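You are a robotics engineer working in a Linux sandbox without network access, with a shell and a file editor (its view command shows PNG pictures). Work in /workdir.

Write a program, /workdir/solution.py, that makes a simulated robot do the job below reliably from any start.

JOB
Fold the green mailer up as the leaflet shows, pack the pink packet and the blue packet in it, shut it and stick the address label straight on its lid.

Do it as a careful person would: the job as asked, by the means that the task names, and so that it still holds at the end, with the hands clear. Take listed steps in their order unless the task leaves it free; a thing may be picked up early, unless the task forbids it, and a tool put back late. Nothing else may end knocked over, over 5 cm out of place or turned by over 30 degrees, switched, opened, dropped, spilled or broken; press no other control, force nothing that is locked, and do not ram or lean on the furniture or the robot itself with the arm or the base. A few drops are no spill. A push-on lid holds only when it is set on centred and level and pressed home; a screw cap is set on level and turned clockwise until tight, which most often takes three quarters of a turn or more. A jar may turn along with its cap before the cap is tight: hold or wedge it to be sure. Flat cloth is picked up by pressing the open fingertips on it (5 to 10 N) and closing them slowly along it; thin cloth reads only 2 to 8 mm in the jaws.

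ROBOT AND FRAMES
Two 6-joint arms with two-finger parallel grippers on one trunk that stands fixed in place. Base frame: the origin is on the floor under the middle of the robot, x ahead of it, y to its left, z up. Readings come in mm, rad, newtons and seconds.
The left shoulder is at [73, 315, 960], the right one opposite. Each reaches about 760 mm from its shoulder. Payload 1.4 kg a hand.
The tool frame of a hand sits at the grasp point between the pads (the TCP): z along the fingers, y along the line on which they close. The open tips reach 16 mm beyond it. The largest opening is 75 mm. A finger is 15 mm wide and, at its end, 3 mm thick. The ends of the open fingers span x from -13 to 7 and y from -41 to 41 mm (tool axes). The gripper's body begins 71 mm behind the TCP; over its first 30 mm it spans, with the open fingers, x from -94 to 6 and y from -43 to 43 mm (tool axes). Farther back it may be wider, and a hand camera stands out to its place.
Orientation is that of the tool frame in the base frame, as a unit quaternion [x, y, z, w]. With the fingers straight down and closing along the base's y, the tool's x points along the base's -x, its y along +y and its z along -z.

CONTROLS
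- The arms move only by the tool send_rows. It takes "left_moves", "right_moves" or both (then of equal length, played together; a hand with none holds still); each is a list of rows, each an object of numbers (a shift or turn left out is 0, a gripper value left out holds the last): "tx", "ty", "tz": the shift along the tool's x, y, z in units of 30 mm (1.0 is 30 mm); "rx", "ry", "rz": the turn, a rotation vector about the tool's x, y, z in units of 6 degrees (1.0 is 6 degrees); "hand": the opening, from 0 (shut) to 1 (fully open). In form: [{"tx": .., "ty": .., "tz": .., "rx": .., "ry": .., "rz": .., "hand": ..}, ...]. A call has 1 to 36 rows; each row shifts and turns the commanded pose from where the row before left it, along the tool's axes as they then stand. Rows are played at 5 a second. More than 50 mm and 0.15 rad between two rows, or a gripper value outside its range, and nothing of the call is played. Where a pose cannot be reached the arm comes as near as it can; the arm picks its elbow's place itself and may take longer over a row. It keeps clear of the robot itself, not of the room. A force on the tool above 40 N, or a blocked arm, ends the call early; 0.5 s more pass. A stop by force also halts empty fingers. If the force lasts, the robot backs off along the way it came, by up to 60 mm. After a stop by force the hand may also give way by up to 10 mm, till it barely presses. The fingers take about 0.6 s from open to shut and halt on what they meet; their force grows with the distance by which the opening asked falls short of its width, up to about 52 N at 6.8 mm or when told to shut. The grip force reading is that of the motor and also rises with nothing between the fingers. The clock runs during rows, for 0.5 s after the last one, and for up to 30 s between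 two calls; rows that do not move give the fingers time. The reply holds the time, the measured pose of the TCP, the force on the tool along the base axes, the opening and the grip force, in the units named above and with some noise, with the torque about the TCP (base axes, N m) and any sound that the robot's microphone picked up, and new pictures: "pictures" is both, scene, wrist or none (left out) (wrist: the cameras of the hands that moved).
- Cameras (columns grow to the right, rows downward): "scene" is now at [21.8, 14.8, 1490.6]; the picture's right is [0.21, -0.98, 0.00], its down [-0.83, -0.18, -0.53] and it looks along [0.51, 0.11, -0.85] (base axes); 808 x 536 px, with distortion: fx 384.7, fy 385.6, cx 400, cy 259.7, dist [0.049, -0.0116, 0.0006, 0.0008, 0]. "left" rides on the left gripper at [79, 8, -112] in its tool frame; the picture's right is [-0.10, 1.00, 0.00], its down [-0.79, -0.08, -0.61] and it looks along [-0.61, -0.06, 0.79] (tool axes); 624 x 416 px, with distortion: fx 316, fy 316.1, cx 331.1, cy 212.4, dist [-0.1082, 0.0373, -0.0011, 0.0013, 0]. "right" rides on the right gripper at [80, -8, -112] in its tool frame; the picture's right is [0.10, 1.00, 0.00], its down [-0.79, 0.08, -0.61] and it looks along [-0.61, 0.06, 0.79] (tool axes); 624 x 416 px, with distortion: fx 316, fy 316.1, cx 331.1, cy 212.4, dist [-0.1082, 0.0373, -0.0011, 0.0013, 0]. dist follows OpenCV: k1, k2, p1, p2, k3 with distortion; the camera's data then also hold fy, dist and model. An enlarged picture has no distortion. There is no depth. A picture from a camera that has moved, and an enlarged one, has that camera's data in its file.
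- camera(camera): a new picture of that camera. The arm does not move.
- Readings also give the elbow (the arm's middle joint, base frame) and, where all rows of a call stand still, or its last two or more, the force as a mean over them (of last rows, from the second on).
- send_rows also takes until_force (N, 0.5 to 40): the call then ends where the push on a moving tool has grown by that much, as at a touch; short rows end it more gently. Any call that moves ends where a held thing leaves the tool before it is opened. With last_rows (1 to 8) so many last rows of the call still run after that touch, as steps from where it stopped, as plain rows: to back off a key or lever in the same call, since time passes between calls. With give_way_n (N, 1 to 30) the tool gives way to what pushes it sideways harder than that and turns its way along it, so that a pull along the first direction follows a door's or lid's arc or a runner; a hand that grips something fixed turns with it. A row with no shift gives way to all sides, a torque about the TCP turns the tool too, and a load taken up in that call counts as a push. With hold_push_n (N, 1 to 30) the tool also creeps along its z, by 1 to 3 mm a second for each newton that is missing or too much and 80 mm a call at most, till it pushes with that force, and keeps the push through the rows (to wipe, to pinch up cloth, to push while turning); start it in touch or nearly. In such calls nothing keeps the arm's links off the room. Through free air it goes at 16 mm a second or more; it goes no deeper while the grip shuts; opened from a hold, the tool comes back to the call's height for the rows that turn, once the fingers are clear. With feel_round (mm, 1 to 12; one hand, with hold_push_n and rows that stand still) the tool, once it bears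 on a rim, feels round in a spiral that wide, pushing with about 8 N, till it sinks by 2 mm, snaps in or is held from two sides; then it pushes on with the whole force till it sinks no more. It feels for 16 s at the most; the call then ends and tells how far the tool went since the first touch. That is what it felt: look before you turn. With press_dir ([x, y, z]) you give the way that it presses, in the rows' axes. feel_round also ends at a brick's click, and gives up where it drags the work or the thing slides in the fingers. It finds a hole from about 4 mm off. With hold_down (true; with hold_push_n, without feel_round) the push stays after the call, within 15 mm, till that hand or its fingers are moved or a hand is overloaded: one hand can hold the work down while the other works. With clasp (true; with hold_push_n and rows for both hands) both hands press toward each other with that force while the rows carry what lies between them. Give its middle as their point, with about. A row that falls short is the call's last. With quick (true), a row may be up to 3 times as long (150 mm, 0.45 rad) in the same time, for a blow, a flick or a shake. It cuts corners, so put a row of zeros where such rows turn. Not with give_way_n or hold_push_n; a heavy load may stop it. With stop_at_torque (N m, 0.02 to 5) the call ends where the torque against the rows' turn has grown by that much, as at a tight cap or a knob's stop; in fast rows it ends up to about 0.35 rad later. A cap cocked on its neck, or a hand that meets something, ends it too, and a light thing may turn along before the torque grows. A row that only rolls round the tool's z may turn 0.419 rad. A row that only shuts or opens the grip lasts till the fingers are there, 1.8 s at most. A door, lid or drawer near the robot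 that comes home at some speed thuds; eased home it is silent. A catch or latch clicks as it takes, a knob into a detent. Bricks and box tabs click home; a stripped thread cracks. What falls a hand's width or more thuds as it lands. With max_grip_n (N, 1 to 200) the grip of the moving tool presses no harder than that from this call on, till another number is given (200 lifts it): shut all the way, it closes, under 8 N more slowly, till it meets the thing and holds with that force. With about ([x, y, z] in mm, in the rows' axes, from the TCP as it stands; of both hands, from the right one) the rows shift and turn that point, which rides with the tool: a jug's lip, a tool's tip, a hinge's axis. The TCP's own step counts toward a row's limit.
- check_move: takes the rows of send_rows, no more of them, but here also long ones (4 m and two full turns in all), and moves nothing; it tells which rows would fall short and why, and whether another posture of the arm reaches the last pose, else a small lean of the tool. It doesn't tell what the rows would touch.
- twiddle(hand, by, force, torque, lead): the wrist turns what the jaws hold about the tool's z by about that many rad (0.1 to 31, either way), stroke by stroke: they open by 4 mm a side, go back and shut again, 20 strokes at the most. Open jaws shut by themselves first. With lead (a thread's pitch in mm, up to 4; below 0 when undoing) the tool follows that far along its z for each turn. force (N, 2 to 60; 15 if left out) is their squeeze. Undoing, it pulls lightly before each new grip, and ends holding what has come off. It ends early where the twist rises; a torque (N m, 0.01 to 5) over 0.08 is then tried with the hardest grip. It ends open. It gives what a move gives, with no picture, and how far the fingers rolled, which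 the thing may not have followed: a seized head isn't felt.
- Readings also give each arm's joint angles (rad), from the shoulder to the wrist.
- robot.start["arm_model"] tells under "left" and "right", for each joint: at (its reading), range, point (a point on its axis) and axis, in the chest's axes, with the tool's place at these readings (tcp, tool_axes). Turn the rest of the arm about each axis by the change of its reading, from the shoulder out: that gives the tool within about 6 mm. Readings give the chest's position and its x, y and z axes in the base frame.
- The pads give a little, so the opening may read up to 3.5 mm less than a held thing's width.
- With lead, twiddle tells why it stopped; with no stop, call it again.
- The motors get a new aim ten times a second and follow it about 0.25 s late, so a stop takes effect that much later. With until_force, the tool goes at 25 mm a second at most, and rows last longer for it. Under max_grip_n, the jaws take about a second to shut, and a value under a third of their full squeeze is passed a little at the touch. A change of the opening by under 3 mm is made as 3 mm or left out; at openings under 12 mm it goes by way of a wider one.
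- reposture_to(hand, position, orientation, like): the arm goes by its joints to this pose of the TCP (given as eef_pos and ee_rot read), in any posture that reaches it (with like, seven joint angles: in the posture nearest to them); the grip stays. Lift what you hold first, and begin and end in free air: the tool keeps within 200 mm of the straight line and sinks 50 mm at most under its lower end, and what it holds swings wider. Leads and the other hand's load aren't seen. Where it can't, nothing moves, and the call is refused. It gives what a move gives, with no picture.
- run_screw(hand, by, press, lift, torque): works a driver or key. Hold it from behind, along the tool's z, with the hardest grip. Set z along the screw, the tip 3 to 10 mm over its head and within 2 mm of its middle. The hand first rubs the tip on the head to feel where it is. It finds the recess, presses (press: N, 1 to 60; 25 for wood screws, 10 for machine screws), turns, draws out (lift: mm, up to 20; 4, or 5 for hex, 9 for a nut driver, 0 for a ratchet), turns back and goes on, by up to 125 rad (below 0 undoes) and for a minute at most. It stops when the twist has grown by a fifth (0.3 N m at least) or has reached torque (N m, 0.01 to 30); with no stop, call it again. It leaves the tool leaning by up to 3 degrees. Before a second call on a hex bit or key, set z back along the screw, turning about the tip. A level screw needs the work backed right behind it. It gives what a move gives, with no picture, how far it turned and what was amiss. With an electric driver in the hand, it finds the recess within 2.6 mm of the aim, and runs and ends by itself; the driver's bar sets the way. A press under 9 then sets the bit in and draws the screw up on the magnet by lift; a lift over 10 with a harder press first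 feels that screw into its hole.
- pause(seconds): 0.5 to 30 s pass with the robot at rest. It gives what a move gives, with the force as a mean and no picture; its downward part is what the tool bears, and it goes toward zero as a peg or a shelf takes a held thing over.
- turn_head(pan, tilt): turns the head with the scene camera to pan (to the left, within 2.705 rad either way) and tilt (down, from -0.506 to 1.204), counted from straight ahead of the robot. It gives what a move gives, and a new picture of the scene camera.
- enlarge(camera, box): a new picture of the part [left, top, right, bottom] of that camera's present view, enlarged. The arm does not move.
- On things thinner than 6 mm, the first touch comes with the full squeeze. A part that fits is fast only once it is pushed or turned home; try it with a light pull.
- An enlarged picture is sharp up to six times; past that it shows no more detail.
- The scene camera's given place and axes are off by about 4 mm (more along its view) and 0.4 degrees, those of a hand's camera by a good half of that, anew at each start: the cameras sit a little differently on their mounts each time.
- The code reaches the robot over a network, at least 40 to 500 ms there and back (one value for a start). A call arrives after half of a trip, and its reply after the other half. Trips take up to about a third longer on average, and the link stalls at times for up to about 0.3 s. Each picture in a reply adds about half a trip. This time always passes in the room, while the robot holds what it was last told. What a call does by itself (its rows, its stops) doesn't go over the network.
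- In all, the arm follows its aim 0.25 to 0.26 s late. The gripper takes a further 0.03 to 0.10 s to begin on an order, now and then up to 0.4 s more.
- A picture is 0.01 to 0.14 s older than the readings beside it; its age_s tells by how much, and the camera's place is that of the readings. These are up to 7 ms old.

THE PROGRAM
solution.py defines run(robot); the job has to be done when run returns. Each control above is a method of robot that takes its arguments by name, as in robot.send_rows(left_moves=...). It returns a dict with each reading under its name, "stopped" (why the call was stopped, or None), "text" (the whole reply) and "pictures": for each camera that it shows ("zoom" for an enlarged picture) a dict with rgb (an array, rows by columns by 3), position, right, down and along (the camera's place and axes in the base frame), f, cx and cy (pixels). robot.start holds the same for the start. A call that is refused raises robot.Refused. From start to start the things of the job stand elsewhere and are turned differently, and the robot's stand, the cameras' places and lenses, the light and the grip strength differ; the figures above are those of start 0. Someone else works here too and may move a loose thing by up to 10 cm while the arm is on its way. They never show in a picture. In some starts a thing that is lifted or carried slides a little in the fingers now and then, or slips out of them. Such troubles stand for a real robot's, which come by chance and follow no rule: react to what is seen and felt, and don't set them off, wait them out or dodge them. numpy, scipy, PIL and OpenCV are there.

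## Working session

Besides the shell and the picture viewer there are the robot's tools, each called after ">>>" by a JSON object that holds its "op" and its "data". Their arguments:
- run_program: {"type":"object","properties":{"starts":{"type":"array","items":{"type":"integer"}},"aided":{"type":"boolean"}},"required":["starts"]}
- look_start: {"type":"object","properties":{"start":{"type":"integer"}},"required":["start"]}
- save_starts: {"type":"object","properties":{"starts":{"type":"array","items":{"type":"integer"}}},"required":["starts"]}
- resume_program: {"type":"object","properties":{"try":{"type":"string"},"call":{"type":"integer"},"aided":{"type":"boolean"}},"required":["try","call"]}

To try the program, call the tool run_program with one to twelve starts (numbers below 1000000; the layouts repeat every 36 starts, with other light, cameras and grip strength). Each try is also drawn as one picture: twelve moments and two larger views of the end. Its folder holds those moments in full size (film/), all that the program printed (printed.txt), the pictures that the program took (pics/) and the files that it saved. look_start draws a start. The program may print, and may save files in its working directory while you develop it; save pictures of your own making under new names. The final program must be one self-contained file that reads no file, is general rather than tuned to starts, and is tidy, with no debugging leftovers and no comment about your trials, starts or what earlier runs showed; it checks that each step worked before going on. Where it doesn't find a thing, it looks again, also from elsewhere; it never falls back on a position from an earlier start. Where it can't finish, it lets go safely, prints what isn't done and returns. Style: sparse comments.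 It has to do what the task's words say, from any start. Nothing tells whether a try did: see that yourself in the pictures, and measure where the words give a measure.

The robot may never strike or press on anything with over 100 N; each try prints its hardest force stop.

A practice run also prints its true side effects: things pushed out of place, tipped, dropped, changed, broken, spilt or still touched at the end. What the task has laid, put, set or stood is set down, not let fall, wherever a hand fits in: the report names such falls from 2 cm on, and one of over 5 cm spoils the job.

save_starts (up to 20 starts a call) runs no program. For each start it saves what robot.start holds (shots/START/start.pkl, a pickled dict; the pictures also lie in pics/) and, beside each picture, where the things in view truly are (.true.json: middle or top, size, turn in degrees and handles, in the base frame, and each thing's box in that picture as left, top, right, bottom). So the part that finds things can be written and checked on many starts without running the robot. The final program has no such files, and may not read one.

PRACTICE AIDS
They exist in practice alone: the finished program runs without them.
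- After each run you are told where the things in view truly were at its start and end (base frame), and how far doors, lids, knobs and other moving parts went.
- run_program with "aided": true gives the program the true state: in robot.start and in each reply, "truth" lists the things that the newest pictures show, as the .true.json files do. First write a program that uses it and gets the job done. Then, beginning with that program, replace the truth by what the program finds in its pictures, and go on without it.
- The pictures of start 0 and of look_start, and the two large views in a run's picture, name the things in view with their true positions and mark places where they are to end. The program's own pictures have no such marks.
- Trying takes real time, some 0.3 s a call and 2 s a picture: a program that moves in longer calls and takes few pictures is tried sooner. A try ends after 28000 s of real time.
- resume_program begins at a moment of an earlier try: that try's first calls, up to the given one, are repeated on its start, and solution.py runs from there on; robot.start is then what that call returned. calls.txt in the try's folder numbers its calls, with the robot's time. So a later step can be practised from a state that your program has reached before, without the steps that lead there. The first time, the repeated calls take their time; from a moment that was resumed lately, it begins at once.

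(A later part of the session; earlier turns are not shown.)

```bash
cd /workdir && ls && wc src/*
```

```text
build.py
calib0.py
calib1.py
calib2.py
calib3.py
calib4.py
calib5.py
ck.py
dry.py
ed.py
fit25.py
gen_cal.py
kin.py
last.sh
lib.py
mont.py
pics
rect.py
rep.sh
runs
scan.py
shots
show.sh
solution.py
src
start0
stiff.py
sum.sh
summ.py
tmp
   190   1157  10084 src/arrange.py
    80    442   3303 src/blank.py
     5     70   1154 src/cal25.py
   335   1717  12780 src/core.py
    74    428   3676 src/dev.py
    79    343   4557 src/dev2.py
   102    487   6594 src/dev3.py
    15     34    991 src/e1.py
    44    141   3129 src/e10.py
    23     78   1706 src/e11.py
    52    147   3695 src/e12.py
    20     52   1324 src/e2.py
    22     64   1379 src/e3.py
    29    101   1816 src/e4.py
    57    167   3591 src/e5.py
    13     31    840 src/e6.py
    35    102   2079 src/e7.py
    18     51   1006 src/e8.py
    23     65   1300 src/e9.py
    82    297   5273 src/ex.py
    14     45    611 src/f1.py
   281   2044  17159 src/fold.py
    21     54   1235 src/g1.py
     6     12    256 src/g2.py
    30     89   1771 src/g3.py
    21     68   1310 src/h1.py
    20     90   1651 src/h2.py
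    20     59   1049 src/k1.py
    79    502   4357 src/label.py
   140    988   8588 src/lid.py
    68    356   3256 src/main.py
   158    997   8467 src/mover.py
    85    448   4117 src/pack.py
    99    653   4988 src/plan.py
    63    361   2870 src/shape.py
   235   1661  12662 src/sight.py
   214   1169  10887 src/survey.py
    39    109   2189 src/t0.py
    14     43   1034 src/x1.py
  2905  15722 158734 total
```

```bash
cd /workdir && cat src/core.py src/plan.py
```

```text
import math
import re
from collections import Counter, namedtuple
from contextlib import suppress
from functools import lru_cache, partial

import cv2
import numpy as np
from scipy.optimize import approx_fprime, least_squares
from scipy.sparse.csgraph import dijkstra
from scipy.spatial import ConvexHull
from scipy.spatial.transform import Rotation

TABLE = 740.0
DOWN = np.diag([-1.0, 1.0, -1.0])
Q_LOW = np.array([-2.58, -1.535, 0.035, -1.535, 0.035, -2.059])
Q_HIGH = np.array([3.01, 2.059, 3.054, 1.535, 3.106, 2.059])
LAG = np.radians([0.17, 0.5, 0.36, 0.23, 0.34, 0.3])
STIFFNESS = np.array([80.0, 80.0, 80.0, 10.0, 10.0, 10.0])
FLEX = np.radians([0.04, 0.04, 0.04, 0.33, 0.35, 0.1])
TIP = np.array([1.0, 0.0, 14.5])
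UP = np.array([0.0, 0.0, 1.0])
NONE = np.zeros(3)
WIDEST = 75.0


class Failed(Exception):
    pass


class NoRoom(Failed):
    pass


def sin(degrees):
    return math.sin(math.radians(degrees))


def cos(degrees):
    return math.cos(math.radians(degrees))


def cross(a, b):
    return np.array([a[1] * b[2] - a[2] * b[1], a[2] * b[0] - a[0] * b[2], a[0] * b[1] - a[1] * b[0]])


def unit(v):
    v = np.asarray(v, float)
    return v / np.linalg.norm(v, axis=-1, keepdims=True)


def rot_x(a):
    c, s = math.cos(a), math.sin(a)
    return np.array([[1, 0, 0], [0, c, -s], [0, s, c]])


def rot_y(a):
    c, s = math.cos(a), math.sin(a)
    return np.array([[c, 0, s], [0, 1, 0], [-s, 0, c]])


def rot_z(a):
    c, s = math.cos(a), math.sin(a)
    return np.array([[c, -s, 0], [s, c, 0], [0, 0, 1]])


def rot_exp(v):
    return cv2.Rodrigues(np.asarray(v, float))[0]


def rot_log(R):
    return Rotation.from_matrix(R).as_rotvec()


def frame(R=None, p=(0, 0, 0)):
    T = np.eye(4)
    if R is not None:
        T[:3, :3] = R
    T[:3, 3] = p
    return T


def inverse(T):
    return frame(T[:3, :3].T, -T[:3, :3].T @ T[:3, 3])


def apply(T, p):
    return np.asarray(p, float) @ T[:3, :3].T + T[:3, 3]


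def nudge(x, about=(0, 0, 0)):
    R = rot_exp(x[3:6])
    return frame(R, x[:3] + np.asarray(about) - R @ about)


def shifted(T, d):
    return frame(T[:3, :3], T[:3, 3] + d)


def blend(A, B, s):
    R = A[:3, :3] @ rot_exp(s * rot_log(A[:3, :3].T @ B[:3, :3]))
    return frame(R, A[:3, 3] + s * (B[:3, 3] - A[:3, 3]))


def gap(A, B):
    c = (np.trace(A[:3, :3].T @ B[:3, :3]) - 1) / 2
    return np.linalg.norm(B[:3, 3] - A[:3, 3]), math.acos(min(1.0, max(-1.0, c)))


def heading(T):
    return math.degrees(math.atan2(T[1, 0], T[0, 0]))


def attitude(yaw=0.0, pitch=0.0, roll=0.0):
    """Fingers down at zero; pitch swings them along the heading, roll to its left (degrees)."""
    return rot_z(math.radians(yaw)) @ rot_y(-math.radians(pitch)) @ rot_x(math.radians(roll)) @ DOWN


class Arm:
    """Kinematics of one arm, with the errors between its readings and its true pose."""

    def __init__(self, name):
        self.name = name
        self.side = 1 if name == "left" else -1
        self.shoulder = np.array([60.0, 300.0 * self.side, 960.0])
        self.offset = np.zeros(6)
        self.base = np.eye(4)
        self.mount = np.eye(4)
        self.trim = np.zeros(6)
        self.way = np.zeros(6)
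        self.lead = np.zeros(6)
        self.grip = 1.0
        self.q = self.aim = self.sent = None

    def links(self, q):
        s = self.side
        yaw = rot_z(-s * q[0])
        shoulder = self.shoulder + yaw @ [20, 0, 0]
        elbow = shoulder + yaw @ rot_y(q[1]) @ [0, 0, 264]
        wrist = elbow + yaw @ rot_y(q[1] + q[2]) @ [-60, 0, 245]
        R = yaw @ rot_y(q[1] + q[2] + q[3] - math.pi)
        knuckle = wrist - 74 * R[:, 2]
        R = R @ rot_x(s * (q[4] - math.pi / 2)) @ rot_z(s * q[5]) @ DOWN
        return frame(R, knuckle + R @ [44, 0, 166.3]), np.array([shoulder, elbow, wrist, knuckle])

    def joints_for(self, T):
        s = self.side
        d = apply(T, [-44, 0, -166.3]) - self.shoulder
        heading = math.atan2(d[1], d[0])
        M = rot_z(-heading) @ T[:3, :3] @ DOWN
        tilt = math.atan2(M[0, 2], M[2, 2])
        r = math.hypot(d[0], d[1]) - 20 + 74 * math.sin(tilt)
        z = d[2] + 74 * math.cos(tilt)
        reach, fore = math.hypot(r, z), math.hypot(245, 60)
        bend = math.acos(max(-1.0, min(1.0, (reach ** 2 - 264 ** 2 - fore ** 2) / (2 * 264 * fore))))
        q2 = math.atan2(r, z) - math.atan2(fore * math.sin(bend), 264 + fore * math.cos(bend))
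        q3 = bend + math.atan2(60, 245)
        return np.array([-s * heading, q2, q3, tilt + math.pi - q2 - q3,
                         math.pi / 2 - s * math.asin(M[1, 2]), s * math.atan2(M[1, 0], M[1, 1])])

    def sag(self, q):
        T, (shoulder, elbow, wrist, knuckle) = self.links(q)
        out = np.array([math.cos(q[0]), -self.side * math.sin(q[0]), 0])
        mass = apply(T, [-35, 0, -105])
        lever = mass - knuckle
        weight = np.array([-lever[1], lever[0], 0]) * 0.00687
        turn = cross([-out[1], out[0], 0], wrist - knuckle) * self.side / 74
        g = np.array([0, (5.5 * elbow + 16.5 * wrist + 3.4 * knuckle + 6.9 * mass - 32.3 * shoulder) @ out / 1000 + 1.4,
                      0, (5.6 * knuckle + 6.87 * mass - 12.47 * wrist) @ out / 1000,
                      weight @ turn, -self.side * weight @ T[:3, 2]])
        return np.radians(g * [0, 0.04, 0, 0.33, 0.35, 0.1] + np.tanh(g / 0.03) * [0, 0, 0, 0.09, 0.05, 0.15])

    def true_pose(self, q, way=0.0):
        return self.base @ self.links(q + self.offset + self.sag(q) - [0.0023 * way, 0, 0, 0, 0, 0])[0]

    def solve(self, T):
        q = self.joints_for(inverse(self.base) @ T) - self.offset
        return q - self.sag(q)

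    def levers(self, q, at=TIP):
        """Joint torques (N m) per newton at a tool point."""
        T, (shoulder, elbow, wrist, knuckle) = self.links(q)
        s, p = self.side, apply(T, at)
        across = np.array([s * math.sin(q[0]), math.cos(q[0]), 0])
        axes = [[0, 0, -s], across, across, across, s * cross(across, wrist - knuckle) / 74, -s * T[:3, 2]]
        return cross(np.transpose(axes), (p - [self.shoulder, shoulder, elbow, wrist, knuckle, knuckle]).T).T / 1000

    def lean(self, q, force, at=TIP):
        """How far the command must lead the joints for the tool point to exert this force."""
        return self.levers(q, at) @ force * (1 / STIFFNESS + FLEX)

    def give(self, at=TIP):
        """How far (mm) a tool point yields to each newton."""
        J = self.levers(self.q, at)
        return 1000 * J.T @ (J / STIFFNESS[:, None])

    def miss(self, at=TIP):
        return apply(self.goal, at) - apply(self.pose, at)

    def slack(self, q):
        """Distance (rad) to the nearest joint limit or to the stretched elbow."""
        return min((q - Q_LOW).min(), (Q_HIGH - q).min(), q[2] - 0.4)

    def check(self, qs):
        worst = min(qs, key=self.slack)
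        if self.slack(worst) < -0.02:
            raise Failed(f"the {self.name} arm does not reach (joints {np.round(worst, 2).tolist()})")
        return qs

    @property
    def loaded(self):
        return self.q - FLEX * (self.aim + self.lead - self.q) * STIFFNESS * self.lead.any()

    @property
    def pose(self):
        return self.true_pose(self.loaded, self.way[0])

    @property
    def goal(self):
        return self.true_pose(self.aim)


class Body:
    """The robot, commanded in true poses."""

    clicks = 0

    def __init__(self, robot):
        self.robot = robot
        self.left, self.right = self.arms = Arm("left"), Arm("right")
        self.take(robot.start)
        for arm in self.arms:
            self.resync(arm)

    def take(self, reply):
        self.reply = reply
        self.clicks += str(reply.get("heard")).count("click")
        for arm in self.arms:
            n = arm.name
            if n + "_eef_pos" not in reply:
                continue
            arm.read = frame(Rotation.from_quat(reply[n + "_ee_rot"]).as_matrix(), reply[n + "_eef_pos"])
            arm.q = np.array(reply[n + "_joint angles"])[[0, 1, 3, 4, 5, 6]]
            arm.force = np.array(reply.get(n + "_mean force", reply[n + "_wrist_force"]))
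            arm.opening = reply[n + "_opening"]
        return reply

    def resync(self, arm):
        arm.sent, arm.aim, arm.trim, arm.lead = arm.read.copy(), arm.q.copy(), np.zeros(6), np.zeros(6)

    def rows(self, arm, steps):
        out = []
        for q, grip, lead in steps:
            arm.way = np.clip(arm.way + (q - arm.aim) / 0.004, -1, 1)
            arm.trim = arm.trim * np.exp(-np.abs(q - arm.aim) / 0.05)
            arm.aim, arm.lead = q, lead
            T = arm.links(q + arm.trim + LAG * arm.way + lead)[0]
            step = inverse(arm.sent) @ T
            arm.sent = T
            values = np.r_[step[:3, 3] / 30, np.degrees(rot_log(step[:3, :3])) / 6]
            row = dict(zip(("tx", "ty", "tz", "rx", "ry", "rz"), values.tolist()))
            if grip is not None:
                row["hand"] = arm.grip = float(grip)
            out.append(row)
        return out

    def parted(self, paths, grips, leads):
        """Each arm's (joints, grip, lead) row by row, with long steps cut up."""
        n = len(next(iter(paths.values())))
        steps = {a: [(a.aim, None, a.lead)] for a in paths}
        for i in range(n):
            ends = {a: (qs[i], leads[a][i] if a in leads else a.lead) for a, qs in paths.items()}
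            starts = {a: steps[a][-1] for a in paths}
            sizes = [gap(a.links(starts[a][0] + starts[a][2])[0], a.links(q + lead)[0]) for a, (q, lead) in ends.items()]
            swings = [np.abs(q - starts[a][0]).max() / 0.2 for a, (q, _) in ends.items()]
            parts = math.ceil(max(1, *swings, *(max(d / 36, turn / 0.11) for d, turn in sizes)))
            for arm, (q, lead) in ends.items():
                q0, _, lead0 = starts[arm]
                grip = grips[arm][i] if np.ndim(grips.get(arm)) else grips.get(arm)
                steps[arm] += [(q0 + (q - q0) * k / parts, grip, lead0 + (lead - lead0) * k / parts)
                               for k in range(1, parts + 1)]
        return {a: rows[1:] for a, rows in steps.items()}

    def play(self, paths, grips=None, leads=None, **options):
        """Play joint paths of equal length, one per arm."""
        steps = self.parted(paths, grips or {}, leads or {})
        for i in range(0, len(next(iter(steps.values()))), 36):
            moves = {a.name + "_moves": self.rows(a, rows[i:i + 36]) for a, rows in steps.items()}
            reply = self.take(self.robot.send_rows(**moves, **options))
            if reply["stopped"] or "out of reach" in reply["text"]:
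                for arm in paths:
                    self.resync(arm)
                # Card that eases between open jaws ends a call like a lost load; the rest is played on.
                eased = re.search(r"row (\d+).*held thing", reply["text"])
                if not eased:
                    return False
                rest = {arm: list(zip(*rows[i + int(eased[1]) - 1:])) for arm, rows in steps.items()}
                return self.play(*({arm: parts[k] for arm, parts in rest.items()} for k in range(3)), **options)
        return True

    def sweep(self, arm, q, start=None):
        """Joint path that is straight in joint space."""
        start = arm.aim if start is None else start
        n = max(1, math.ceil(np.abs(q - start).max() / 0.1))
        while True:
            qs = [start + (q - start) * i / n for i in range(n + 1)]
            poses = [arm.links(k)[0] for k in qs]
            if all(d < 38 and a < 0.115 for d, a in map(gap, poses, poses[1:])):
                return qs[1:]
            n += 1 + n // 6

    def hold(self, arm, rows=1, grip=None, **options):
        return self.play({arm: [arm.aim] * rows}, {arm: grip}, **options)

    def settle(self, *arms, tolerance=1.0, tries=4):
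        """Work the joints against their friction until the free hands stand where they were sent."""
        for _ in range(tries):
            late = [a for a in arms if gap(a.true_pose(a.q), a.goal)[0] > tolerance]
            if not late:
                break
            for arm in late:
                miss = arm.aim - arm.q
                off, way = np.abs(miss) > 0.0012, np.sign(miss)
                further = off & (arm.way * way > 0.9)
                arm.trim = np.clip(np.where(further, arm.trim + 0.8 * miss, arm.trim * np.where(off, 0.5, 1)), -0.02, 0.02)
                arm.way = np.where(off, way, arm.way)
            self.play({a: [a.aim] for a in late})


def aimed(point, z, x, at=TIP):
    """Pose with the fingers along z, the camera side toward x and the tool point `at` on point."""
    z = unit(z)
    x = unit(np.asarray(x, float) - np.dot(x, z) * z)
    R = np.column_stack([x, cross(z, x), z])
    return frame(R, np.asarray(point, float) - R @ at)
# A hand's part in a step: it exerts force at its point `at` and may touch the panels `on` or the card within `near` of it.
# It is kept on course along the first `free` of its axes and follows the card along the others.
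Touch = namedtuple("Touch", "pose opening force at on axes free near", defaults=(0.0, NONE, TIP, (), np.eye(3), 0, 0))
Stage = namedtuple("Stage", "hands place angles")


def turn(axis, degrees):
    return rot_exp(math.radians(degrees) * unit(axis))


def tipped(point, axis, degrees):
    return nudge(np.r_[NONE, math.radians(degrees) * unit(axis)], np.array(point, float))


def leaning(right, back, spin, side=1):
    """Fingers down in the mailer's axes, the wrist leaning right and back, the camera spun from the front to the right."""
    down = np.array([[0.0, -1, 0], [-1, 0, 0], [0, 0, -1]])
    return rot_y(math.radians(side * right)) @ rot_x(-math.radians(back)) @ rot_z(math.radians(side * spin)) @ down


def posed(R, point, at=TIP):
    return frame(R, np.asarray(point, float) - R @ at)


def backed(touch, shift, **changes):
    return touch._replace(**{"pose": shifted(touch.pose, shift), "force": NONE, "free": 0, **changes})


def carried(touch, move):
    return touch._replace(pose=move @ touch.pose, force=move[:3, :3] @ touch.force, axes=touch.axes @ move[:3, :3].T)


def limbs(arm, q):
    """The hand's pose and points along the arm."""
    T, joints = arm.links(q + arm.offset)
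    _, elbow, wrist, knuckle = apply(arm.base, joints)
    return arm.base @ T, np.array([knuckle, wrist, 0.75 * wrist + 0.25 * elbow, (wrist + elbow) / 2, elbow])


def apart(one, two):
    spare = [np.linalg.norm(one[2][:, None] - two[2], axis=2).min() - 145]
    for (shape, T, _), (other, U, limb) in ((one, two), (two, one)):
        spare += [shape.distances(apply(inverse(T) @ U, other.points)).min() - 15, shape.distances(apply(inverse(T), limb)).min() - 70]
    return min(spare)


def margins(stage, room):
    """Spare distances (mm) from joint limits, the table, the room, the card and the other hand."""
    angles = tuple(stage.angles.items())
    card = apply(stage.place, card_points(angles))
    out = {"card room": room.distances(card[::2]).min() + 5, "card table": card[:, 2].min() - TABLE + 20}
    real, sent = [], []
    for arm, touch in stage.hands.items():
        q, shape, back = arm.solve(touch.pose), hand_shape(4 * round(touch.opening / 4)), inverse(touch.pose)
        reached, limb = limbs(arm, q)
        points = apply(touch.pose, shape.points)
        pressed = q + arm.lean(q, touch.force, touch.at) if touch.force.any() else q
        slack = 100 * min(arm.slack(q), arm.slack(pressed))
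        short = gap(reached, touch.pose)[0] if q[2] + arm.offset[2] < 0.25 else 0
        near = shape.distances(apply(back, card))
        if touch.on or touch.near:
            others = apply(back @ stage.place, card_points(angles, touch.on))
            near[:2] = shape.distances(others[((others - touch.at) ** 2).sum(1) > touch.near ** 2])[:2]
        out[arm.name + " joints"] = min(slack, slack * math.sin(q[4]), 100 * math.sin(q[4]) - 17) - short
        out[arm.name + " table"] = points[shape.points[:, 2] < -45, 2].min() - TABLE - CARD
        out[arm.name + " room"] = min(room.distances(points).min(), room.distances(limb).min() - 45)
        out[arm.name + " fingers"] = 2 * near[:2].min()
        out[arm.name + " card"] = min(near[2:].min(), np.linalg.norm(card[::6, None] - limb, axis=2).min() - 45)
        real.append((shape, touch.pose, limb))
        sent.append(real[-1] if pressed is q else (shape, *limbs(arm, pressed)))
    if len(real) == 2:
        out["hands"] = apart(*real)
        out["commands"] = apart(*sent) + 5 if any(t.force.any() for t in stage.hands.values()) else out["hands"] + 5
    return out


def choose(make, room, ranges, others=(), wanted=15.0, tries=4):
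    """The settings, each given as (liked, low, high), that leave the most room in the stages that make(*settings) gives."""
    liked, low, high = np.array(ranges, float).T
    span = high - low

    def spare(x):
        return np.array([m for stage in make(*(low + (x - 1) * span)) for m in margins(stage, room).values()])

    def misfit(x):
        lack = np.maximum(wanted - spare(x), 0)
        return np.r_[lack * np.sqrt(1 + np.minimum(lack, 2 * wanted) / 4), 12 * (x - 1 - (liked - low) / span)]

    random = np.random.default_rng(0)
    starts = [1 + (np.array(guess) - low) / span for guess in (liked, *others)]
    best = None
    for i in range(len(starts) + tries - 1):
        x = starts[i] if i < len(starts) else min(1 + random.random((15, len(span))), key=lambda x: (misfit(x) ** 2).sum())
        fit = least_squares(misfit, np.clip(x, 1.001, 1.999), bounds=(1, 2), diff_step=0.004, max_nfev=20, ftol=0.02, xtol=0.003)
        if best is None or fit.cost < best.cost:
            best, least = fit, spare(fit.x).min()
        if least > wanted / 2:
            break
    return low + (best.x - 1) * span, least
```

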